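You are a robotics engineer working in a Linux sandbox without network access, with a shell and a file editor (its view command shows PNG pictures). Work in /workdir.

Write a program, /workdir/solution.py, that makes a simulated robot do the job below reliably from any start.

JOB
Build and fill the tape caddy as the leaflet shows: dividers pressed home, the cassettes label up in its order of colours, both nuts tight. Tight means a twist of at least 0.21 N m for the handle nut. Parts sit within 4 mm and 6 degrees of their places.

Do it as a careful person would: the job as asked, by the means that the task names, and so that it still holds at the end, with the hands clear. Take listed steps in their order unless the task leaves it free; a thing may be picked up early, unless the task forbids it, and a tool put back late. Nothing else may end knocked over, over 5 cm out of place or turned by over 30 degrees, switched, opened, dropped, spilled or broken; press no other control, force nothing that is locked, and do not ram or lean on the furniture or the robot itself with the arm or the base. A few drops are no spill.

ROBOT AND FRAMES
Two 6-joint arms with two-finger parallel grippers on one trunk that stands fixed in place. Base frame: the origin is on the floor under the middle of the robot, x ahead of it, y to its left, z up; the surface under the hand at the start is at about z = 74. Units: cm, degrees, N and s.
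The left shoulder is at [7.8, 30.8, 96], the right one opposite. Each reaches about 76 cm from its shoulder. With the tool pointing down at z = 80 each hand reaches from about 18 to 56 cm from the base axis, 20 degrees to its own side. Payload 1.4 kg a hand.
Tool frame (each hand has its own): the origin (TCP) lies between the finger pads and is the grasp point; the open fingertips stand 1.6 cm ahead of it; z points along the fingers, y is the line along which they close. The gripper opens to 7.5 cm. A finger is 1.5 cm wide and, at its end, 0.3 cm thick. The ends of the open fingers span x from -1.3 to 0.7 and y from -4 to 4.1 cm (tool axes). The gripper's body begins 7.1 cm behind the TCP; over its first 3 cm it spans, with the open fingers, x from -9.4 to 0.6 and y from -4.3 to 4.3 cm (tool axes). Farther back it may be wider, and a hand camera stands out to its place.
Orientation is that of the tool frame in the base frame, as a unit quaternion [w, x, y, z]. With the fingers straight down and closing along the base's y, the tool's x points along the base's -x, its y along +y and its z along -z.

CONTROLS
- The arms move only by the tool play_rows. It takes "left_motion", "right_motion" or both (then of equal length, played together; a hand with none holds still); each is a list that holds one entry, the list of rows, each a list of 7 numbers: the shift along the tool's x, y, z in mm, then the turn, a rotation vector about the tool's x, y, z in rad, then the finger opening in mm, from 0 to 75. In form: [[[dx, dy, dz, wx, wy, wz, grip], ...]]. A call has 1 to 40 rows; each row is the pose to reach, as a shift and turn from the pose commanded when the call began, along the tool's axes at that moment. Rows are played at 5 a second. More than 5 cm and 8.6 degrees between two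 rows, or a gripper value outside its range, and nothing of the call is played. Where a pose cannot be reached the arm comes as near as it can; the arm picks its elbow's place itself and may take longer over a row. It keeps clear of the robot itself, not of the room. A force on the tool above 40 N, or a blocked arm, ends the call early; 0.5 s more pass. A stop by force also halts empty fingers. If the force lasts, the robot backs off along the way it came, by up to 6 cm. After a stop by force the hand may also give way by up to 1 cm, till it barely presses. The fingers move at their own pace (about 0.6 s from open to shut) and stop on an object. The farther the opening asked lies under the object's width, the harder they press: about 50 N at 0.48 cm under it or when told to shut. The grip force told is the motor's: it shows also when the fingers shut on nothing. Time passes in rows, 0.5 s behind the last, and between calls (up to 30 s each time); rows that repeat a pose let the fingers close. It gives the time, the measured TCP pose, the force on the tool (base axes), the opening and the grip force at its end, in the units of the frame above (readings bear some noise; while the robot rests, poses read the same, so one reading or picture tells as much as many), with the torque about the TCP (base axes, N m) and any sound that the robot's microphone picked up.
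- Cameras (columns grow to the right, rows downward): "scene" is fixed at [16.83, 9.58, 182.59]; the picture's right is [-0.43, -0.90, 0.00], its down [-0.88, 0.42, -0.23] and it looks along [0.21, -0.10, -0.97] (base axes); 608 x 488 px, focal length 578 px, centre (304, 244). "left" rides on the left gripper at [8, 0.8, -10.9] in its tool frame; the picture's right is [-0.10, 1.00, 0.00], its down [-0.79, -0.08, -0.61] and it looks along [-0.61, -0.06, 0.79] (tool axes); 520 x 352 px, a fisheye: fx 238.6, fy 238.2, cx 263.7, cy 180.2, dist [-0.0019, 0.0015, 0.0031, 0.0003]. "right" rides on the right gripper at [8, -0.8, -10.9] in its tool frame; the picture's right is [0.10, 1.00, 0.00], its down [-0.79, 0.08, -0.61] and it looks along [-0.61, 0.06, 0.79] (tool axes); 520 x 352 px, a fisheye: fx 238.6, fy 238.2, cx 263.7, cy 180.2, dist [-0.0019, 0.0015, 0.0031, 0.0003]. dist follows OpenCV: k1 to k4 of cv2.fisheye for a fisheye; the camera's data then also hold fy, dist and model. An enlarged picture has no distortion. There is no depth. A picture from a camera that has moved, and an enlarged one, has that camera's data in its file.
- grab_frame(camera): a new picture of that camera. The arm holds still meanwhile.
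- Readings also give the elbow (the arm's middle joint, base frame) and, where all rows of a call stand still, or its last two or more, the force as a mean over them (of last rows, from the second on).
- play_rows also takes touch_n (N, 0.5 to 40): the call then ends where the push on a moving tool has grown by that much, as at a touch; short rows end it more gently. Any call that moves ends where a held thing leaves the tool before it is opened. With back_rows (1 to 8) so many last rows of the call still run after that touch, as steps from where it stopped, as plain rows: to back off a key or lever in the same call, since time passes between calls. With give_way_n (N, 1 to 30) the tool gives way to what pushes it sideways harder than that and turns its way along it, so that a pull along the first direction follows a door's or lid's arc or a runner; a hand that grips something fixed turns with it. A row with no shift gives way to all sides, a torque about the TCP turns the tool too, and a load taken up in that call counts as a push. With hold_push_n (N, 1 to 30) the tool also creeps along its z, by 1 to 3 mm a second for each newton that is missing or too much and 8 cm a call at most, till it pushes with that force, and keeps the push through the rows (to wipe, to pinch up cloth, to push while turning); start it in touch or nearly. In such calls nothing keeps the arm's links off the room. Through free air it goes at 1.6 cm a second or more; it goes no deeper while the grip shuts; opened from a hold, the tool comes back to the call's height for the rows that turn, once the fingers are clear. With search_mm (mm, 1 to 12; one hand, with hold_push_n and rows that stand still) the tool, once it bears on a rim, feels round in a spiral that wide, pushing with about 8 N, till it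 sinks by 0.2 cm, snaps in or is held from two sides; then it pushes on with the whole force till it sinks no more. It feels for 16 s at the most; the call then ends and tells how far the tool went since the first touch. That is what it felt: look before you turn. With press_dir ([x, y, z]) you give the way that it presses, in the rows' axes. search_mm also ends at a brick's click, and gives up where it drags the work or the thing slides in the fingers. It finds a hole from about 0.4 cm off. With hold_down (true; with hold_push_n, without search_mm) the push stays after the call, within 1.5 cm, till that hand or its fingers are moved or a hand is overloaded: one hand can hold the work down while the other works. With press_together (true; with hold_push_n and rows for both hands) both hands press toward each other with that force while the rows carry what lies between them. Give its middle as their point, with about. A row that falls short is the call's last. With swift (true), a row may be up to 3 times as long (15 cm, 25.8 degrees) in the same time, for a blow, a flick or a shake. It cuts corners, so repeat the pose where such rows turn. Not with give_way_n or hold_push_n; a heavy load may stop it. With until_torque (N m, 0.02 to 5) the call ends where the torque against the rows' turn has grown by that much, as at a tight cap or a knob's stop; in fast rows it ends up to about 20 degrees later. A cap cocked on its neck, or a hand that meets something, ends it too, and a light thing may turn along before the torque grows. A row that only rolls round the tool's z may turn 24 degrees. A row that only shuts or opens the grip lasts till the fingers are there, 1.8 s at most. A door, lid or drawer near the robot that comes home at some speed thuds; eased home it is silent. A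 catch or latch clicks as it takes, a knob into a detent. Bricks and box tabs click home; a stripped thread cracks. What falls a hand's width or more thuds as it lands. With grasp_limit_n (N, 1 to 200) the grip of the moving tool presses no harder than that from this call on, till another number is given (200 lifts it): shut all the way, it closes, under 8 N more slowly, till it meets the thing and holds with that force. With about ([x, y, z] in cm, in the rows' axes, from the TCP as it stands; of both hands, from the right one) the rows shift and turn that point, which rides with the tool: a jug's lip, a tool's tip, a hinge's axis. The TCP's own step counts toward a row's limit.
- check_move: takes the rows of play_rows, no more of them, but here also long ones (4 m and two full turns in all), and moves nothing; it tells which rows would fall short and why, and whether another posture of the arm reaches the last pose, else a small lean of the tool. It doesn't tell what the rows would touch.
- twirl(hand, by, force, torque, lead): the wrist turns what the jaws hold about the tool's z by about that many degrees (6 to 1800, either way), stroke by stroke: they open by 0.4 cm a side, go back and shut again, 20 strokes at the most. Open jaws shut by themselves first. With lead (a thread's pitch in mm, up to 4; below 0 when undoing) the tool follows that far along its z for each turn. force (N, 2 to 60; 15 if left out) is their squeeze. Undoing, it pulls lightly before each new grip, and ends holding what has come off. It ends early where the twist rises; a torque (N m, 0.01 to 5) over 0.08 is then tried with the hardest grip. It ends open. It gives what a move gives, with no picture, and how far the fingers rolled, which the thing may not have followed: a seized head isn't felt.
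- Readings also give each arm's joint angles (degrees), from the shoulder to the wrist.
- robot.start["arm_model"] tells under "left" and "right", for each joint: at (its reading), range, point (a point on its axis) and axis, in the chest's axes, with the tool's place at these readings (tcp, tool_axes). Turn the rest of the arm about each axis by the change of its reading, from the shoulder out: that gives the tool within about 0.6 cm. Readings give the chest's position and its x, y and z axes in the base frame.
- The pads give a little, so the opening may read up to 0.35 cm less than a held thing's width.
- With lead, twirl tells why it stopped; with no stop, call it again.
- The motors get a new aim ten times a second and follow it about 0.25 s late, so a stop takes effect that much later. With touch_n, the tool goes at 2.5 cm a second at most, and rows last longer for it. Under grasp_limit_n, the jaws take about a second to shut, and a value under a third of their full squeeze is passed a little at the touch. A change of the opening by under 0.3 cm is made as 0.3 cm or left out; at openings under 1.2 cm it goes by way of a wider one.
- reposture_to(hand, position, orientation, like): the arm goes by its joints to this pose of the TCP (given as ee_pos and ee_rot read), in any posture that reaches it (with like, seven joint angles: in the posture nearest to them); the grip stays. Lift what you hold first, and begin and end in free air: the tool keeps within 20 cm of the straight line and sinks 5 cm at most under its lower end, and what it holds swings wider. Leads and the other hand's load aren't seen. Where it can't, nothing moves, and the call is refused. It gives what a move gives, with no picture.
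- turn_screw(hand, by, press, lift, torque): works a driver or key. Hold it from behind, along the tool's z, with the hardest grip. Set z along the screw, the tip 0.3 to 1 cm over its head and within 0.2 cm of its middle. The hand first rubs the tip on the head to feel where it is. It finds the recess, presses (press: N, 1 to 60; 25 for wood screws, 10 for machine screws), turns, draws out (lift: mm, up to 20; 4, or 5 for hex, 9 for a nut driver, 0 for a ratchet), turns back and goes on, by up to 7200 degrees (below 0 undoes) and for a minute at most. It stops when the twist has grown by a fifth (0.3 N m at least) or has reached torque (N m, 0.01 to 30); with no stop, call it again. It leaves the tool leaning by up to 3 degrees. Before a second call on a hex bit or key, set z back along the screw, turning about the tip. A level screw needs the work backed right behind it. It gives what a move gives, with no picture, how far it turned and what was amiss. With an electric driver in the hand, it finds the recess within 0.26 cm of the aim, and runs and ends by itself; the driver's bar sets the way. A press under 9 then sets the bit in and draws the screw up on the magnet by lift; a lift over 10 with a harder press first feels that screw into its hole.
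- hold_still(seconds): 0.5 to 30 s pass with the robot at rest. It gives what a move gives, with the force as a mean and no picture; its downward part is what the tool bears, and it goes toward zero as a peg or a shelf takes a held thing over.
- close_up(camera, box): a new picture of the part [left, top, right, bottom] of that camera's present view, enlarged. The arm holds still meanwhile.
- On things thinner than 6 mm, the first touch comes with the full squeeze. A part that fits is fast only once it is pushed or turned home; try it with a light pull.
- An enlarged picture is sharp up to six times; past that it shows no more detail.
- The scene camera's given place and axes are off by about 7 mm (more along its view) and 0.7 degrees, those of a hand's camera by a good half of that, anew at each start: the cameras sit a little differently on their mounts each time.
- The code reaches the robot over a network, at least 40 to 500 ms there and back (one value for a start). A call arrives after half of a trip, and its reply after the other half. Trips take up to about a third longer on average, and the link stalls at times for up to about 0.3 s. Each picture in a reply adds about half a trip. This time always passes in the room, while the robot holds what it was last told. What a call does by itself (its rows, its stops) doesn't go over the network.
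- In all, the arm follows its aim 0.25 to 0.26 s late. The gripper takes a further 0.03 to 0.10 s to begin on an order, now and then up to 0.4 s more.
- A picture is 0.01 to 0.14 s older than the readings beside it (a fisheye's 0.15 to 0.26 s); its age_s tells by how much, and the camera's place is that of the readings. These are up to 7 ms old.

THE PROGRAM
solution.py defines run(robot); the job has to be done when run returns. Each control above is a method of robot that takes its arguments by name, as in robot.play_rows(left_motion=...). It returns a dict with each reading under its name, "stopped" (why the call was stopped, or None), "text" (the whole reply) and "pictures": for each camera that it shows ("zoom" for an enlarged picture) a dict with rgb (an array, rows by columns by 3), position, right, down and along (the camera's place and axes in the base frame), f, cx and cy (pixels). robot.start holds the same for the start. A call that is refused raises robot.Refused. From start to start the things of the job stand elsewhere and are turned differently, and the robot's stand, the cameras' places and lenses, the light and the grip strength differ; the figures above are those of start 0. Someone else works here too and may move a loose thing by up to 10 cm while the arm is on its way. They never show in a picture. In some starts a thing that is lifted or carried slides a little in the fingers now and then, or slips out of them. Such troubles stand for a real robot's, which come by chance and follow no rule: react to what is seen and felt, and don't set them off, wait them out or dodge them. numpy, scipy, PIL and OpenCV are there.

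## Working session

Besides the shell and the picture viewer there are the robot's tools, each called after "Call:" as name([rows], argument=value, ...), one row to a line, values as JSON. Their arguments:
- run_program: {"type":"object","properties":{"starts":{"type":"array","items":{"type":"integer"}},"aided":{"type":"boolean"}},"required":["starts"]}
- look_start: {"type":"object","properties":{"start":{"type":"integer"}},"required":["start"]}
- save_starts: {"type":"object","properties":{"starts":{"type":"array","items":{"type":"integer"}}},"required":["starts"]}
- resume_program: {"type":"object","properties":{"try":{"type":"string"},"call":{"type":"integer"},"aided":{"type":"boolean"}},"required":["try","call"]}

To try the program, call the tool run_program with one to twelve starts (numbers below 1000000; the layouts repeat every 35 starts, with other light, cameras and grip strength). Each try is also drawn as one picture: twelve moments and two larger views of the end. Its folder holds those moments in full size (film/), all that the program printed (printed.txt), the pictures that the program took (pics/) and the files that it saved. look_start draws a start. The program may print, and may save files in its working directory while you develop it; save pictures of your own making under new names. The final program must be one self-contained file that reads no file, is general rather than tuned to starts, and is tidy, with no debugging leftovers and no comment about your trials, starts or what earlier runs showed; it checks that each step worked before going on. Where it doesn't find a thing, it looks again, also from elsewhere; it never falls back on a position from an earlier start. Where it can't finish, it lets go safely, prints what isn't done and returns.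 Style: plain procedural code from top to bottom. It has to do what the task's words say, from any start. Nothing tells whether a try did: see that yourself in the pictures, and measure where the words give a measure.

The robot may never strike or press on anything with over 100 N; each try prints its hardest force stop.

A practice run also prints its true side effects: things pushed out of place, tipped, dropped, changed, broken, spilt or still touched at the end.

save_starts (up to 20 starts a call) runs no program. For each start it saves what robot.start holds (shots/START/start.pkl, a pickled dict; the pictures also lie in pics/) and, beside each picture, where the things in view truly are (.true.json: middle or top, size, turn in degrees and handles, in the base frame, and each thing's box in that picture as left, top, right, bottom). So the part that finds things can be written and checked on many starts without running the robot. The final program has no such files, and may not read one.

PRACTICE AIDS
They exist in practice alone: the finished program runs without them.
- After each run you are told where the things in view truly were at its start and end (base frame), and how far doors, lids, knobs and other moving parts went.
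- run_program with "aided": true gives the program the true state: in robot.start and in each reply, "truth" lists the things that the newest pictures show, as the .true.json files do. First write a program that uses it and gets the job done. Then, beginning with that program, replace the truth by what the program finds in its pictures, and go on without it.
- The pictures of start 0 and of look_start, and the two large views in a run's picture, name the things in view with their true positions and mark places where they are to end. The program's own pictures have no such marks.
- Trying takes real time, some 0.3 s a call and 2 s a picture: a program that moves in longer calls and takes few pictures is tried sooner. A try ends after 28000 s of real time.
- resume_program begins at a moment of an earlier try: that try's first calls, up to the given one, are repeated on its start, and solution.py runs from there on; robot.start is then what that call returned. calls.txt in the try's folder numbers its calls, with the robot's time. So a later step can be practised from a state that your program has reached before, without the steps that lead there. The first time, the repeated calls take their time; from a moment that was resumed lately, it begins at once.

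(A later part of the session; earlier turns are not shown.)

```bash
cd /workdir; cat src/plan.py src/goal.py src/act.py
```

```text
# ---------------------------------------------------------------- choosing grasps and regrasps

PAD = np.array([(x, 0, z, 0) for z in np.arange(1.45, -1.6, -0.3) for x in np.arange(0.45, -0.7 - 0.85 * (1.6 - z), -0.3)])
PICK_PATH = [shift(h * UP) for h in (0, 1.5, 3.5)]


@lru_cache(None)
def grasps(kind):
    """Tool poses in a part's frame, with the width to grip and a cost for each."""
    half, found, angles = np.array(SIZE[kind]) / 2, [], np.arange(72) * 5 * DEG
    palm = np.array([(x, 0, -5.6, 0) for x in range(-9, 2)])
    for i in ([1] if kind in ROUND else np.flatnonzero(half < 3.5)):
        plane = [(i + 1) % 3, (i + 2) % 3]
        face = dict(nut=np.array([0.5, 0.7]), bottle=np.array([1.5, 0.7])).get(kind, half[plane])
        spots = [np.linspace(-1, 1, min(2 * int(h / 1.6) + 3, 9)) * (h - min(0.9, 0.5 * h)) for h in face]
        spots = dict(nut=[(0, 0.15, 0.3, 0.5, -0.15, -0.3, -0.5), (-0.4, -0.2, 0, 0.2, 0.4)], bottle=[(-0.8, 0, 0.7), (0,)]).get(kind, spots)
        for sign in ((1,) if kind in ROUND else (1, -1)):
            R = np.zeros((72, 3, 3))
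            R[:, i, 1], R[:, plane, 2] = sign, np.column_stack([np.cos(angles), np.sin(angles)])
            R[:, :, 0] = np.cross(R[:, :, 1], R[:, :, 2])
            for centre in np.stack(np.meshgrid(*spots), -1).reshape(-1, 2) @ np.eye(3)[plane]:
                T = pose(R, centre - R[:, :, 2])
                pads = place_balls(T, PAD)[..., :3]
                inside = (np.abs(pads[..., plane]) < face).all(-1)
                area = 0.09 * inside.sum(1)
                middle = (pads * inside[..., None]).sum(1) / np.maximum(inside.sum(1), 1)[:, None]
                cost = 0.35 / np.maximum(area, 0.3) + 0.03 * np.linalg.norm(middle, axis=1) + 0.25 * (area > 5)
                cost += 0.6 * (half[i] > 3.2) + (1.5 * np.abs(middle[:, 0]) if kind in ROUND else 0)
                ok = (area > 0.55) & (box_gap(place_balls(T, palm)[..., :3], np.eye(4), half).min(1) > 0.3)
                if kind == "nut":
                    ok, T = ok & (centre[2] * R[:, 2, 2] <= 0), up(0.25) @ T
                found += [(g, 2 * half[i], c) for g, c in zip(T[ok], cost[ok])]
    return tuple(np.array(v) for v in zip(*found))


def opening_for(kind, width):
    return np.minimum(width + (0.9 if kind == "cassette" else 1.4), 7.5)


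@lru_cache(None)
def rests(kind):
    """The ways a part may be put down on the table: its pose, a cost for how easily it tips, and the grasps
    that keep the fingers level and the gripper off the table."""
    half, G, found = np.array(SIZE[kind]) / 2, grasps(kind)[0], []
    turns = [(0, 0, 0), (0, 90, 0), (0, -90, 0), (180, 0, 0), (90, 0, 0), (-90, 0, 0)]
    for R in [rot(np.radians(turn)) for turn in turns[:dict(bottle=1, nut=4).get(kind, 6)]]:
        extent = np.abs(R) @ half
        T = pose(R, UP * (TABLE + extent[2]))
        ok = (np.abs((T @ G)[:, 2, 1]) < 0.1) & ((T @ G)[:, 2, 2] < 0.1)
        ok[ok] = clearance(place_balls(T @ G[ok], hand_balls("left", 3.0)), []) > 0.17
        if extent[2] / extent[:2].min() < 6.5:
            found.append((T, 0.04 * extent[2] / extent[:2].min(), ok))
    return found


def reach_cost(hand, T, path):
    """A cost for tool poses from the room in the arm's joints along a path; infinite where there is none."""
    room = np.min([solve(hand, step @ T)[1] for step in path], 0)
    cost = 0.5 * np.clip(1 - room / 16, 0, 1) ** 2 + 0.15 * (1 + T[..., 2, 2]) + 0.6 * (room < 4)
    return np.where(room > 1.5, cost, np.inf)


def crowd_cost(hand, T, opening, path, boxes):
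    """A cost for tool poses from how near the gripper and the arm come to other things along a path."""
    gap = np.full(len(T), 1.5)
    for step in path:
        for width in np.unique(opening):
            some = np.flatnonzero((opening == width) & (gap > 0.17))
            there = step @ T[some]
            balls = [place_balls(there, hand_balls(hand, width)), arm_balls(hand, solve(hand, there)[0])[..., :5, :]]
            gap[some] = np.minimum(gap[some], clearance(np.concatenate(balls, -2), boxes, 1.5))
    return np.where(gap > 0.17, 0.25 * (1 - gap / 1.5) + 0.06 / np.maximum(gap, 0.1), np.inf)


def free_spots(kind, boxes, count):
    """Places on the table, spread out, with the most room round them."""
    x, y = np.meshgrid(np.arange(24, 62, 1.5), np.arange(-48, 48, 1.5))
    P = np.column_stack([x.ravel(), y.ravel(), np.full(x.size, TABLE + 0.5)])
    room = np.min([box_gap(P, T, half) for T, half in boxes], 0)
    near, far = np.sort([np.hypot(*(P - ARM[hand]["foot"])[:, :2].T) for hand in HANDS], 0)
    need = min(max(SIZE[kind][:2]) / 2, 5)
    score = np.minimum(room, 11) - 0.4 * np.maximum(near - 42, 0) - 0.04 * np.maximum(far - 48, 0)
    score[(room < need + 1.5) | (table_margin(P) < need + 2)] = -np.inf
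    spots = []
    for k in range(count):
        best = np.argmax(score - 0.5 * np.maximum(far - 48, 0) * (k % 3 == 1))
        if np.isfinite(score[best]):
            spots.append(P[best] * [1, 1, 0])
            score -= 6 * np.exp(-np.sum((P - P[best]) ** 2, 1) / 7.0 ** 2)
            score[best] = -np.inf
    return spots


def table_poses(kind, boxes, count):
    """Poses in which a part could be put down: (pose, cost, usable grasps, number of the place)."""
    found = []
    for spot in free_spots(kind, boxes, count):
        near = [(T, half) for T, half in boxes if box_gap(spot + TABLE * UP, T, half) < max(SIZE[kind]) + 2]
        for rest, toll, usable in rests(kind):
            T = shift(spot) @ spin(np.arange(0, 360, 20) * DEG) @ rest
            P = place_balls(T, part_balls(kind))[..., :3]
            room = np.min([table_margin(P).min(1)] + [box_gap(P, *block).min(1) for block in near], 0)
            found += [(t, toll, usable, len(found) + k * (kind not in ROUND or abs(rest[2, 2]) < 0.5))
                      for k, t in enumerate(T[room > 1.3])]
    return found


def plan_transfer(name, goals, path, liking=None, without=(), spots=9, whim=0.0):
    """The cheapest chain of picks and puts that brings a part to one of the goal poses, where the hand follows
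    the path. Gives the cost and a list of steps (hand, pose picked at, grasp, width, pose put at)."""
    kind, holder = THING[name]["kind"], PARENT[name]
    boxes, (G, width, own) = obstacles([name, *without]), grasps(kind)
    own = own + whim * RANDOM.random(len(own))
    starts = [where(name) @ spin(a * DEG) for a in range(0, 360, 15 if kind in ROUND else 360)]
    if holder in HANDS:
        G, width, own = np.r_[G, [inv(VALUE[name])]], np.r_[width, THING[name]["width"]], np.r_[own, 0]
        starts = starts[:1]
    places, n = starts + list(goals), len(G)
    ends, group = len(places), [0] * len(starts) + [1] * len(goals)

    def costs(T, some, steps):
        return np.concatenate([reach_cost(hand, T @ G[some], steps) + own[some] + 0.5 for hand in HANDS], -1)

    def check(k, columns, row):
        """Add to a place's costs what its surroundings ask."""
        for h, hand in enumerate(HANDS):
            some = np.flatnonzero((columns // n == h) & np.isfinite(row))
            g, at_goal = columns[some] % n, group[k] == 1
            row[some] += crowd_cost(hand, places[k] @ G[g], opening_for(kind, width[g]), path if at_goal else PICK_PATH, boxes)
            row[some] += liking(places[k], G[g]) if liking and at_goal else 0

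    def cheapest(M):
        at, trail, best = np.where(np.equal(group, 0), 0.0, np.inf), [], (np.inf, [])
        for _ in range(4):
            holding = (at[:, None] + M).min(0)
            put = (holding + M).min(1)
            trail.append((at, holding, put))
            k = np.argmin(np.where(np.equal(group, 1), put, np.inf))
            if group[k] == 1 and put[k] < best[0]:
                best = (put[k], [])
                for step in range(len(trail) - 1, -1, -1):
                    g = np.argmin(trail[step][1] + M[k])
                    source = np.argmin(trail[step][0] + M[:, g])
                    best[1].insert(0, (source, g, k))
                    k = np.argmin(np.where(np.equal(group, group[source]), trail[step - 1][2], np.inf))
            at = np.full(max(group) + 1, np.inf)
            np.minimum.at(at, group, put)
            at[:2] = np.inf
            at = at[group]
            if at.min() + 1.4 > best[0]:
                break
        return best

    columns, M = np.arange(2 * n), np.full((ends, 2 * n), np.inf, np.float32)
    for k, T in enumerate(places):
        some = np.flatnonzero((np.abs((T @ G)[:, 2, 1]) < 0.5) & ((T @ G)[:, 2, 2] < 0.25))
        if k == 0 and holder in HANDS:
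            M[0, HANDS.index(holder) * n + n - 1] = 0
            continue
        if group[k] and not spots:
            some = some[np.isfinite(M[:len(starts)].min(0).reshape(2, n).min(0)[some])]
        M[k, np.r_[some, some + n]] = costs(T, some, path if group[k] else PICK_PATH[::2])
        check(k, columns, M[k])
    total, chain = cheapest(M)
    first, last = M[:len(starts)].min(0), M[len(starts):].min(0)
    if total > 3.4 and spots and np.isfinite(first.min() + last.min()):
        staged, rng = table_poses(kind, boxes, spots), np.random.default_rng(0)
        usable = {id(u): np.r_[u, True][:n] for _, _, u, _ in staged}
        wanted = np.zeros(n, bool)
        for u in usable.values():
            for cost in (*first.reshape(2, n), *last.reshape(2, n), own):
                order = np.argsort(np.where(u, cost + 0.4 * rng.random(n), np.inf))[:22]
                wanted[order[np.isfinite(cost[order])]] = True
        some = np.flatnonzero(wanted | (first.reshape(2, n).min(0) == 0))
        columns = np.r_[some, some + n]
        M = np.vstack([M[:, columns], np.full((len(staged), len(columns)), np.inf, np.float32)])
        places, group = places + [p[0] for p in staged], group + [2 + p[3] for p in staged]
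        for key, u in usable.items():
            rows, inner = np.flatnonzero([id(p[2]) == key for p in staged]), np.flatnonzero(u[some])
            T = np.array(places)[ends + rows, None]
            cost = costs(T, some[inner], PICK_PATH[::2]) + staged[rows[0]][1] + 0.15
            cost[np.tile((np.abs((T @ G[some[inner]])[..., 2, 1]) > 0.35), 2)] = np.inf
            M[np.ix_(ends + rows, np.r_[inner, inner + len(some)])] = cost
        checked = set(range(ends))
        while True:
            total, chain = cheapest(M)
            doubtful = {k for step in chain for k in step[::2]} - checked
            if not doubtful:
                break
            for k in doubtful:
                check(k, columns, M[k])
            checked |= doubtful
            if len(checked) > ends + 250:
                M[[k not in checked for k in range(len(M))]] = np.inf
    return total, [(HANDS[columns[g] // n], places[a], G[columns[g] % n], width[columns[g] % n], places[b]) for a, g, b in chain]


# ---------------------------------------------------------------- where the parts belong

SEAT = dict(divider=PLATE + 1.9, upright=PLATE + 5.25, cassette=PLATE + 3.45, handle=PLATE + 11.3,
            nut=ROD_TOP + 0.17, bottle=4.42)
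ENTRY = dict(divider=1.1, upright=13.4, cassette=3.8, handle=2.9, nut=0.6, bottle=1.2)
HOVER = dict(divider=4.5, upright=15.0, cassette=8.0, handle=4.5, nut=2.6, bottle=4.0)


def fitting_path(kind, seat):
    """The moves, from its seat, that a part makes on its way in."""
    path = [up(h) for h in np.unique([0, ENTRY[kind] / 2, ENTRY[kind] + 0.4, HOVER[kind]])]
    return path + [about(seat[:3, 3], -a * DEG) for a in (35, 70) if kind == "nut"]


def plan_fitting(name, x, **options):
    """Plan how to bring a part to its seat at x along the base."""
    kind = THING[name]["kind"]
    seat = where("base") @ shift([x, 0, SEAT[kind]])
    goals = [seat @ spin(a * DEG) for a in range(0, 360, 15 if kind in ROUND else 180)]
    goals += [T @ FLIP for T in goals if kind == "handle"]

    def liking(T, G):
        """Hold a part by its thin sides, and one that must be pressed home where the push goes through it."""
        across = np.abs(G[:, 1 if kind == "handle" else 0, 1]) < 0.9
        return 2.0 * across * (kind not in ROUND) + 1.5 * (1 + (T @ G)[:, 2, 2]) * (1 if kind == "divider" else 0.3)

    return plan_transfer(name, goals, fitting_path(kind, seat), liking, **options)


# ---------------------------------------------------------------- picking up and putting down

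SQUEEZE = dict(divider=200, upright=200, handle=200, cassette=20, nut=30, bottle=12)
STIFFNESS = np.array([4.0, 3.6, 3.6, 0.23, 0.25, 0.2]) / DEG


def feel(hand):
    """What the arm reads now, to be compared with later readings."""
    return np.clip(ARM[hand]["force"][2], -3, 3) / 2, min(lag(hand), 0.4)


def touching(hand, free=(0.0, 0.0), more=0.0):
    """Whether the tool bears on something, by a force beyond what the joints' friction shows in free air."""
    least = max(3.5, 3 * np.median(ARM[hand]["unrest"])) + more
    return ARM[hand]["force"][2] > free[0] + least and lag(hand) > free[1] + 0.05 or lag(hand) > free[1] + 0.9


def levers(hand, q, point):
    """The joints' torques, in N m, for each newton along x, y and z at a point given in the tool frame."""
    T, points, axes = forward(hand, q)
    return np.cross(axes, (apply(T, point) - points) / 100)


def bent(hand):
    """How far the load bends the arm upward, which its motors don't read."""
    lever = levers(hand, ARM[hand]["joints"], 0 * UP)[:, 2]
    return 100 * lever @ (VALUE[hand + " sag"] * lever) * max(ARM[hand]["force"][2] - 1.5, 0)


def push(hand, rest, point, force):
    """Command the soft joints beyond a posture so that a point of the tool pushes straight down with a force."""
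    low, high = ARM[hand]["range"].T + np.array([[0.02], [-0.02]])
    T = forward(hand, np.clip(rest - force * levers(hand, rest, point)[:, 2] / STIFFNESS, low, high))[0]
    return play(hand, line(ARM[hand]["command"], T, 0.4, 2 * DEG) + [T])


def relax(hand):
    """Take the command back to where the arm is, till it hardly presses."""
    for _ in range(4):
        T = forward(hand, ARM[hand]["joints"])[0]
        if np.linalg.norm(ARM[hand]["force"]) < 4 and np.abs(offset(T, ARM[hand]["command"])[3:]).max() < DEG:
            break
        play(hand, line(ARM[hand]["command"], T, 0.5) + [T])


def settle(hand, goal, points, tolerance):
    """Correct the tool's pose till points that ride with it are this near to their places."""
    for _ in range(7):
        miss = np.linalg.norm((apply(where(hand), points) - apply(goal, points)) * [1, 1, 0.3], axis=1).max()
        if miss < tolerance or np.linalg.norm(ARM[hand]["force"]) > 14:
            break
        nudge(hand, goal, gain=1.0 if miss > 0.3 else 0.75)
        tolerance *= 1.12
    log("settled", _, miss, ARM[hand]["force"])


def sink(hand, depth, step=0.5, aim=None):
    """Move the command straight down, whatever the tool meets, and sideways halfway to over the pose aimed at."""
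    T, command = where(hand), ARM[hand]["command"]
    over = T if aim is None else moved(T, 0.5 * offset(T, up(T[2, 3] - aim[2, 3]) @ aim))
    goal = command @ inv(reading_for(hand, T)) @ reading_for(hand, up(-depth) @ over)
    return play(hand, line(command, goal, step) + [goal])


def workable(hand, T, path, name, opening):
    """Whether the arm can follow a path without the gripper or the arm touching other things."""
    there = np.array(path) @ T
    q, room = solve(hand, there)
    balls = [place_balls(there, hand_balls(hand, round(opening, 1))), arm_balls(hand, q)[..., :5, :]]
    return room.min() > 0.3 and clearance(np.concatenate(balls, -2), obstacles([name])).min() > 0.03


def hover_height(hand, T, least):
    """The lowest height over a tool pose at which the hand is in free air, or the freest within reach."""
    heights = least + np.arange(0, 7, 0.75)
    q, room = solve(hand, up(heights) @ T)
    gap = clearance(place_balls(up(heights) @ T, carried_balls(hand)), obstacles(), 1.5)
    return heights[np.argmax(np.where(np.minimum.accumulate(room) > 0.5, gap, -9))]


def forget(name):
    """A thing isn't where it was thought to be: from now on its place is unknown."""
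    log("LOST", name)
    LAST_SEEN[name] = THING[name].get("fell from", where(name))[:3, 3] * [1, 1, 0] + TABLE * UP
    if PARENT[name] in HANDS:
        ARM[PARENT[name]].update(held=None, grip=75.0)
    PARENT[name] = None
    del THING[name]


def in_place(name):
    """Ask the scene camera whether the base, the rack or the leaflet still stands where it did, and note it if not."""
    if look("scene", [name], border=40)[name] is False:
        log("SHIFTED", name)
        ROOM["shifted"].add(name)
    return name not in ROOM["shifted"]


def check_things(camera, names, **options):
    """Look, and forget the parts that are gone. Tells whether all things are still where they were."""
    gone = [name for name, verdict in look(camera, names, ends=True, **options).items()
            if verdict is False and PARENT[name] in (None, "rack")]
    shifted = [name for name in FIXTURES if any(name in (n, PARENT[n]) for n in gone) and not in_place(name)]
    lost = [name for name in gone if name not in FIXTURES and PARENT[name] not in shifted]
    for name in lost:
        forget(name)
    return not (lost or shifted)


def check_table():
    """Whether all that is loose on the table still is where it was."""
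    loose = [name for name in THING if PARENT[name] is None]
    for name in loose:
        loosen(name, slack(name, 0.02, 0.1))
    return check_things("scene", loose)


def approach(hand, goal, also):
    """Go to a posture, but stop short of it to see whether anything was moved meanwhile."""
    return reach(hand, goal, also, 12) and check_table() and reach(hand, goal, also)


def check_hold(name):
    """Look how a part lies in the fingers now. Tells whether it is still there."""
    if not holding(name):
        forget(name)
        return False
    loosen(name, slack(name, 0.04, 0.5))
    look(PARENT[name], [name], ends=True)
    return True


def over_base(name):
    return box_gap(where(name)[:3, 3] * [1, 1, 0] + (TABLE + 1) * UP, where("base"), np.array([16.6, 6.6, 2])) < 0


def pick(name, hand, start, G, width):
    """Grip a part and lift it. Tells whether that worked."""
    kind, a = THING[name]["kind"], ARM[hand]
    turn_block(name, pose((inv(where(name)) @ start)[:3, :3], 0 * UP) if kind in ROUND else np.eye(4))
    a["grip"] = 10 * opening_for(kind, width)
    tips = np.array([(0, s * a["grip"] / 20, 1.5) for s in (-1, 1)])
    for short in (12, 0):
        T = where(name) @ G
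        height = hover_height(hand, T, 2.0)
        if not reach(hand, solve_exactly(hand, up(height) @ T), [solve_exactly(hand, T)], short):
            return False
        loosen(name, slack(name, 0.03, 0.3))
        if short and not check_table() or not check_things(hand, [name], neighbours=True, border=120 if short else 30):
            return False
        if np.abs(offset(T, where(name) @ G) / [1, 1, 1, 0.2, 0.2, 0.2]).max() > 1.2:
            return False
        if not workable(hand, where(name) @ G, PICK_PATH, name, a["grip"] / 10):
            log("not workable")
            return False
    settle(hand, up(height) @ where(name) @ G, tips, 0.2)
    for level in np.linspace(height, 0, int(height / 1.3) + 2)[1:]:
        nudge(hand, up(level) @ where(name) @ G)
        if touching(hand, more=3):
            log("BLOCKED on pick", level, lag(hand), a["force"])
            rise(hand, height)
            return False
    look(hand, [name])
    settle(hand, where(name) @ G, tips, 0.13)
    set_grip(hand, 0, grasp_limit_n=SQUEEZE[kind])
    log("gripped", name, a["gap"], width)
    if not width - 0.4 < a["gap"] < width + 0.25:
        set_grip(hand, opening_for(kind, width))
        loosen(name, slack(name, 0.4, 6))
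        rise(hand, height)
        return False
    take_hold(name, hand, width)
    rise(hand, HOVER[kind] + 0.5 if kind == "cassette" or T[2, 3] > TABLE + 1 and over_base(name) else 3.5)
    return check_hold(name)


def take_hold(name, hand, width):
    """Tell the filter that the fingers have shut on a part, which lies flat and centred between them."""
    attach(name, hand)
    ARM[hand]["held"], THING[name]["width"] = name, width
    T = VALUE[name]
    A = adjoint(inv(T))
    loosen(name, A @ variances([0.03, 0.3, 0.03], [3, 0.6, 3]) @ A.T)
    axis = T[:3, np.argmax(np.abs(T[1, :3]))]
    T = pose(rot(np.cross(axis * np.sign(axis[1]), [0, 1, 0])), 0 * UP) @ T
    observe(hand, name, shift([0, -T[1, 3], 0]) @ T, A @ variances([5, 0.04, 5], [0.4, 30, 0.4]) @ A.T)


def let_go(name, parent, rest, noise):
    """Open the fingers; the part then rests at about this pose in its new parent's frame. Lifts the hand clear."""
    hand = PARENT[name]
    relax(hand)
    attach(name, parent)
    loosen(name, variances(0.1, 1.5))
    observe(parent, name, rest, noise)
    ARM[hand]["held"] = None
    set_grip(hand, opening_for(THING[name]["kind"], THING[name]["width"]))
    rise(hand, hover_height(hand, where(hand), 3.0) + 0.5)


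def put(name, goal):
    """Set a held part down on the table. Tells whether that worked."""
    hand = PARENT[name]
    T = goal @ inv(VALUE[name])
    height = hover_height(hand, T, 2.5)
    there = approach(hand, solve_exactly(hand, up(height) @ T), [solve_exactly(hand, T)])
    if not check_hold(name) or not there:
        return False
    T = goal @ inv(VALUE[name])
    if not workable(hand, T, PICK_PATH, name, opening_for(THING[name]["kind"], THING[name]["width"])):
        log("not workable")
        return False
    nudge(hand, up(0.55) @ T, 1.0)
    settle(hand, up(0.55) @ T, apply(VALUE[name], part_balls(THING[name]["kind"])[::5, :3]), 0.25)
    free = feel(hand)
    for _ in range(7):
        sink(hand, 0.22, 0.15)
        log("put", where(name)[2, 3] - goal[2, 3], lag(hand), ARM[hand]["force"])
        if touching(hand, free) or where(name)[2, 3] < goal[2, 3] - 0.12:
            break
    let_go(name, None, goal, level_cov(goal, 5, 30))
    return check_things(hand, [name], border=30)
```

```bash
cd /workdir; cat src/fit.py src/screw.py src/job.py
```

```text
# ---------------------------------------------------------------- fitting a part to the base

def lower_corners(name):
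    corners = corners_of(name)
    return corners[np.argsort(corners[:, 2])[:4]]


def doubt(name):
    """The standard error, sideways, of a held part's lower corners against the base."""
    T, _, cov = relative("base", name)
    J = [T[:2, :3] @ np.c_[np.eye(3), -np.cross(np.eye(3), p)] for p in apply(inv(where(name)), lower_corners(name))]
    return max(np.linalg.eigvalsh(j @ cov @ j.T).max() for j in J) ** 0.5


def tool_for(name, seat, height=0.0):
    """The tool's pose that holds a part so high over its seat."""
    return up(height) @ where("base") @ seat @ inv(VALUE[name])


def height_over(name, seat):
    return relative("base", name)[0][2, 3] - seat[2, 3] + bent(PARENT[name])


def watch(name, seat):
    """Bring the free hand's camera to where it sees a held part from the side. Tells whether it got there."""
    hand, points = PARENT[name], corners_of(name)
    own = unit((points.mean(0) - where(hand + " camera")[:3, 3]) * [1, 1, 0])
    ARM[hand]["claims"] = [solve_exactly(hand, tool_for(name, seat, h)) for h in (0, 3)]
    ARM[other(hand)]["grip"] = 75.0
    q = find_view(other(hand), points, (20, 34), lambda sight: 3 * (sight @ own) ** 2, [name], (15, 60))
    there = q is not None and go(other(hand), q)
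    ARM[hand]["claims"] = []
    return there


def sight_in(name, seat, cameras):
    """Measure where a part stands against the base. Tells whether the last camera found it."""
    for camera in cameras:
        points = np.vstack([corners_of(name), lower_corners(name) - 2.0 * UP])
        if camera in HANDS:
            look(camera, ["base"], points, 200)
        verdicts = look(camera, ["base", name], points, 40 if camera == "scene" else 20)
        log("sighted", camera, "doubt %.3f" % doubt(name), offset(seat, relative("base", name)[0]) * [1, 1, 1, 57, 57, 57])
    return verdicts[name]


def bear_down(hand, point, forces, travel):
    """Push a point of the tool straight down, harder and harder, till something snaps or gives way by travel.
    Tells whether it did either."""
    top, rest, snaps = apply(where(hand), point)[2] + bent(hand), ARM[hand]["joints"], ROOM["snaps"]
    for force in forces:
        reply = push(hand, rest, point, force)
        sunk = top - apply(where(hand), point)[2] - bent(hand)
        done = ROOM["snaps"] > snaps or sunk > travel
        log("push", force, sunk, ARM[hand]["force"], reply.get("heard"))
        if done or reply["stopped"] or ARM[hand]["force"][2] > 31:
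            break
    relax(hand)
    return done


def press_top(hand, name, most):
    """Press on the middle of a part's top with the shut fingertips, which hover over it."""
    set_grip(hand, 0, grasp_limit_n=20)
    R = where(hand)[:3, :3]
    tip = np.array([-np.clip(4 * R[2, 0], -0.55, 0.55), 0, 1.6])
    top = where(name)[:3, 3] * [1, 1, 0] + corners_of(name)[:, 2].max() * UP
    T = pose(R, top - R @ tip)
    if workable(hand, T, PICK_PATH[:1], name, 0.0):
        nudge(hand, up(0.7) @ T)
        settle(hand, up(0.7) @ T, tip[None], 0.1)
        free = feel(hand)
        for _ in range(8):
            sink(hand, 0.25, 0.2, T)
            if touching(hand, free):
                bear_down(hand, tip, range(6, most, 4), 1.2)
                break
        rise(hand, 2.5)
    set_grip(hand, 4)


def astray(name):
    """How far a part that was let go lies from its seat, as a share of what is allowed."""
    T = inv(THING[name]["seat"]) @ relative("base", name)[0]
    turn = np.arccos(min(T[2, 2], 1)) if THING[name]["kind"] in ROUND else np.linalg.norm(rotvec(T[:3, :3]))
    return max(np.linalg.norm(T[:3, 3]) / 0.35, turn / (5 * DEG))


def inspect(name, hand):
    """Look from the side whether a part sits on its seat, without taking that for granted."""
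    for distances in ((16, 28), (22, 36)):
        q = find_view(hand, corners_of(name), distances, hidden=[name], slopes=(25, 55))
        if q is not None and reach(hand, q):
            loosen(name, variances([0.05, 0.05, 0.3], [2, 2, 1]))
            look(hand, ["base"], corners_of(name), 200)
            verdict = look(hand, [name], border=20)[name]
            log("inspected", name, verdict, astray(name))
            if verdict and astray(name) < 1:
                return True
    return False


def finish(name, seat, snaps):
    """Press a divider home, let go of the part and check it. Tells whether it sits as it should."""
    hand, kind = PARENT[name], THING[name]["kind"]
    if kind == "divider" and ROOM["snaps"] == snaps:
        bear_down(hand, VALUE[name][:3, 3], range(8, 32, 4), 0.7)
    THING[name]["seat"] = seat
    let_go(name, "base", seat, variances([0.08, 0.08, 0.2], [1, 1, 30 if kind in ROUND else 0.8]))
    seen = sight_in(name, seat, [hand])
    for _ in range(2):
        if kind == "divider" and ROOM["snaps"] == snaps:
            press_top(hand, name, 48)
    log("FITTED", name, seen, ROOM["snaps"] - snaps, offset(seat, VALUE[name]) * [10, 10, 10, 57, 57, 57])
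    if ROOM["snaps"] > snaps or seen and astray(name) < 0.7 and kind != "divider" or inspect(name, hand):
        return True
    attach(name, None)
    loosen(name, variances(0.2, 3))
    return False


def lower(name, seat, off):
    """Lower a held part, at first so far off its line, till it is on its seat or something stops it.
    Tells whether it got all the way."""
    hand, kind = PARENT[name], THING[name]["kind"]
    free = feel(hand)
    for _ in range(36):
        height = height_over(name, seat)
        if not holding(name) or height < -0.12:
            break
        if touching(hand, free):
            if height < 0.4 or not bear_down(hand, VALUE[name][:3, 3], (5, 10), 0.3):
                break
            continue
        guided = height < ENTRY[kind] - 0.5
        depth = np.clip(height - 1.5, 0.3, 1.3) if guided else 0.28
        sink(hand, depth, 0.3, shift(off * (not guided)) @ tool_for(name, seat))
        log("sink", lag(hand), ARM[hand]["force"], offset(seat, relative("base", name)[0]) * [10, 10, 10, 57, 57, 57])
    return holding(name) and height_over(name, seat) < min(0.45, ENTRY[kind] / 2)


def fit(name, goal):
    """Lower a held part into its seat and let go. Tells whether it went home."""
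    hand, kind = PARENT[name], THING[name]["kind"]
    seat, snaps = inv(where("base")) @ goal, ROOM["snaps"]
    beside = kind == "cassette" and abs(seat[0, 3] - MIDDLE) > 2.5 * PITCH
    aside = where("base")[:3, 0] * np.sign(MIDDLE - seat[0, 3]) * beside

    def line_up(height, tolerance, off):
        settle(hand, shift(off) @ tool_for(name, seat, height), apply(inv(where(hand)), lower_corners(name)), tolerance)

    q = solve_exactly(hand, shift(1.2 * aside) @ tool_for(name, seat, HOVER[kind]))
    there = reach(hand, q, [solve_exactly(hand, tool_for(name, seat))])
    if not check_hold(name) or not there:
        return False
    if not workable(hand, tool_for(name, seat), fitting_path(kind, goal), name, opening_for(kind, THING[name]["width"])):
        log("not workable")
        return False
    sight_in(name, seat, [hand])
    line_up(HOVER[kind], 0.25, aside)
    nudge(hand, shift(0.35 * aside) @ tool_for(name, seat, ENTRY[kind] + 0.55), 0.8)
    for attempt, off in enumerate([(0, 0), (0, 0), (0, 0.17), (0, -0.17), (0, 0), (0.14, 0), (-0.14, 0)]):
        if off == (0, 0):
            sight_in(name, seat, [hand, "scene"])
            if (attempt or doubt(name) > 0.03) and watch(name, seat):
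                sight_in(name, seat, [other(hand)])
        off = where("base")[:3, :2] @ off
        line_up(ENTRY[kind] + 0.35, 0.06, off)
        if lower(name, seat, off):
            return finish(name, seat, snaps)
        if holding(name):
            log("BLOCKED", name, height_over(name, seat))
            sink(hand, height_over(name, seat) - max(lag(hand), 0.2) - ENTRY[kind] - 0.55)
            loosen("base", slack("base", 0.05, 0.15))
        if not check_hold(name) or np.abs(offset(seat, relative("base", name)[0])[3:]).max() > 0.4:
            break
    if holding(name):
        rise(hand, HOVER[kind] - ENTRY[kind])
    return False


def orient(name):
    """Look at a divider's or an upright's end faces till it is known which one has the dowel holes."""
    half = np.array(SIZE[THING[name]["kind"]]) / 2
    for k in range(8):
        if name not in THING or THING[name].get("oriented"):
            return name in THING
        T = where(name)
        hand = nearer_hand(T[:3, 3]) if k % 4 < 3 else other(nearer_hand(T[:3, 3]))
        side = np.sign(T[2, 2]) if abs(T[2, 2]) > 0.7 else np.sign(T[:3, 2] @ (ARM[hand]["foot"] - T[:3, 3])) * (-1) ** k
        face = apply(T, [(0, y, side * half[2]) for y in (-2.6, -1.9, -1.0, 1.0, 1.9, 2.6)])
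        q = find_view(hand, face, (16, 32), lambda sight: 15 * np.maximum(0.68 + side * sight @ T[:3, 2], 0), [name], (20, 88))
        if q is not None and reach(hand, q):
            check_things(hand, [name], border=90, neighbours=True)
            if name in THING and not THING[name].get("oriented"):
                check_things(hand, [name], border=15)
    return False


# ---------------------------------------------------------------- screwing a nut down

NUT_HOME, LEAD, STRIDE, TIGHT = PLATE + 12.85, 0.125, 10 * DEG, 0.36


def best_stroke(name):
    """The hand, the grasp and the angles from and to which a nut on its rod is turned farthest in one go."""
    G, _, cost = grasps("nut")
    some = np.flatnonzero(G[:, 2, 2] < -0.3)
    G, cost, turns = G[some], cost[some], np.arange(0, -72, -1) * STRIDE
    home = where("base") @ shift([VALUE[name][0, 3], 0, NUT_HOME])
    T, boxes, best = (home @ spin(turns[:36]) @ G[:, None]).reshape(-1, 4, 4), obstacles([name]), (0, None)
    for hand in HANDS:
        free = np.minimum(solve(hand, T)[1], solve(hand, up(1.5) @ T)[1]) > 4
        free[free] = np.isfinite(crowd_cost(hand, T[free], np.full(free.sum(), 4.0), [np.eye(4)], boxes))
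        free, run = np.tile(free.reshape(-1, 36), 2), np.zeros((len(G), 72))
        for k in range(1, 72):
            run[:, k] = (run[:, k - 1] + 1) * (free[:, k] & free[:, k - 1])
        score = np.minimum(run, 20) / (cost + 0.5 * (1 + G[:, 2, 2]))[:, None]
        g, k = np.unravel_index(np.argmax(score), score.shape)
        if score[g, k] > best[0]:
            best = (score[g, k], (hand, G[g], turns[k] + run[g, k] * STRIDE, turns[k]))
    return best[1]


def swing(hand, centre, angle):
    """Turn the tool about the plumb line through a point, keeping the lead that the command has in each joint.
    While the fingers are shut, it sinks with the thread."""
    lead = inverse(hand, ARM[hand]["command"])[0] - ARM[hand]["joints"]
    climb = LEAD / (2 * np.pi) * (ARM[hand]["grip"] == 0)
    poses = [up(climb * a) @ about(centre, a) @ where(hand) for a in np.linspace(0, angle, int(abs(angle) / (7 * DEG)) + 2)]
    poses = forward(hand, np.array([solve_exactly(hand, T) for T in poses[1:]]) + lead)[0]
    return play(hand, [*poses, poses[-1]])


def wrench(hand, centre, span):
    """Turn a nut on in small steps with the hardest grip, unless it proves free.
    Gives the highest twist felt, in N m, and the angle turned."""
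    set_grip(hand, 0, grasp_limit_n=200)
    peak, turned = 0.0, 0.0
    while peak < TIGHT and turned < min(span, (9 if peak < 0.12 else 70) * DEG):
        reply = swing(hand, centre, -2.5 * DEG)
        twist = reply[hand + "_wrist_torque"][2] + np.cross(where(hand)[:3, 3] - centre, ARM[hand]["force"])[2] / 100
        peak, turned = max(peak, twist), turned + 2.5 * DEG
        log("twist", twist, ARM[hand]["force"], reply.get("heard"))
    return peak, turned


def tighten(name):
    """Run a nut that sits on its rod down, stroke by stroke, and pull it tight. Tells whether it is."""
    stroke = best_stroke(name)
    if stroke is None:
        return False
    hand, G, first, last = stroke
    tips, tight, pulls = np.array([(0, s * 2.3, 1.5) for s in (-1, 1)]), False, 0

    def tool(angle):
        return where("base") @ shift(VALUE[name][:3, 3]) @ spin(angle) @ G

    ARM[hand]["grip"], planned, top = 46.0, tool(first), VALUE[name][2, 3]
    hover = up(hover_height(hand, planned, 1.5)) @ planned
    if not reach(hand, solve_exactly(hand, hover), [solve_exactly(hand, tool(a)) for a in np.linspace(first, last, 5)]):
        return False
    settle(hand, hover, tips, 0.25)
    for turns in np.arange(0, 12, (first - last) / (2 * np.pi)):
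        loosen(name, variances([0.01, 0.01, 0.08], 0.1))
        loosen("base", slack("base", 0.03, 0.1))
        look(hand, ["base"], corners_of(name), 200)
        gone, height = look(hand, [name], border=20)[name] is False, VALUE[name][2, 3]
        log("NUT", turns, VALUE[name][:3, 3], where("base")[:3, 3])
        if gone or np.linalg.norm((tool(first) - planned)[:2, 3]) > 1 or height > max(top - LEAD * (turns - 3) / 2, NUT_HOME + 0.3):
            break
        settle(hand, tool(first), tips, 0.13)
        centre, peak, turned = where(name)[:3, 3], 0, 0
        if height < NUT_HOME + 0.22:
            peak, turned = wrench(hand, centre, first - last)
            pulls += peak > 0.28
            tight = peak > TIGHT or pulls > 2
        if peak < 0.2:
            set_grip(hand, 0, grasp_limit_n=18)
            if height > SEAT["nut"] - 0.2:
                sink(hand, 0.15)
            swing(hand, centre, last - first + turned)
        set_grip(hand, 4.6)
        if tight:
            break
        swing(hand, centre, first - last if peak < 0.2 else turned)
    rise(hand, hover_height(hand, where(hand), 2.5))
    return tight


# ---------------------------------------------------------------- the job

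def refresh():
    """See whether the loose things still are where they were, and search for those that aren't."""
    loose = [name for name in THING if PARENT[name] is None and name != "leaflet"]
    for name in loose:
        loosen(name, slack(name, 0.02, 0.1))
    check_things("scene", loose)
    for name in [name for name in LAST_SEEN if name not in THING]:
        search([name], LAST_SEEN[name])


def install(name, x):
    """Bring a part to its seat at x along the base, with as many regrasps as it takes. Tells whether it is there."""
    setbacks = 0
    while setbacks < 9:
        if not holding(name):
            refresh()
        if name not in THING and not search([name], LAST_SEEN.get(name)):
            return False
        if THING[name]["kind"] in ("divider", "upright") and not orient(name):
            setbacks += 3
            continue
        cost, steps = plan_fitting(name, x, whim=0.25 * setbacks)
        log("PLAN", name, cost, [(s[0], float(s[3]), s[4][:3, 3].round(1).tolist()) for s in steps])
        if not steps:
            return False
        hand, start, G, width, goal = steps[0]
        if not holding(name) and not pick(name, hand, start, G, width):
            log("SETBACK pick")
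            setbacks += 1
        elif len(steps) > 1:
            setbacks += 0.3 if put(name, goal) else 1
        elif fit(name, goal):
            return True
        else:
            log("SETBACK fit")
            setbacks += 1
    return False


def do_step(names, seats):
    """Fit like parts to their seats, each to one that is near it. Gives the names of those left over."""
    names, seats, failed = list(names), list(seats), []
    while names and len(failed) < 2 * len(names) + 1:
        places = apply(where("base"), [(x, 0, 0) for x in seats])
        cost = np.array([[(np.sum((where(name)[:2, 3] - place[:2]) ** 2) if name in THING else 1e4)
                          + 1e4 * failed.count((name, x)) for place, x in zip(places, seats)] for name in names])
        name, x = min(((cost[i, k], names[i], seats[k]) for i, k in zip(*linear_sum_assignment(cost))))[1:]
        if install(name, x) and (name not in NUTS or any(tighten(name) for _ in range(3))):
            names.remove(name)
            seats.remove(x)
            log("DONE", name)
        else:
            log("FAILED", name)
            failed.append((name, x))
            if holding(name):
                return names
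        checkpoint()
    return names


def steps_for(order):
    rods = [MIDDLE - ROD, MIDDLE + ROD]
    return [(DIVIDERS, [MIDDLE + PITCH * (k - 2.5) for k in range(6)]), (UPRIGHTS, rods),
            *[([colour], [MIDDLE + PITCH * (k - 3)]) for k, colour in enumerate(order)],
            (["handle"], [MIDDLE]), (NUTS, rods), (["bottle"], [RECESS])]
```

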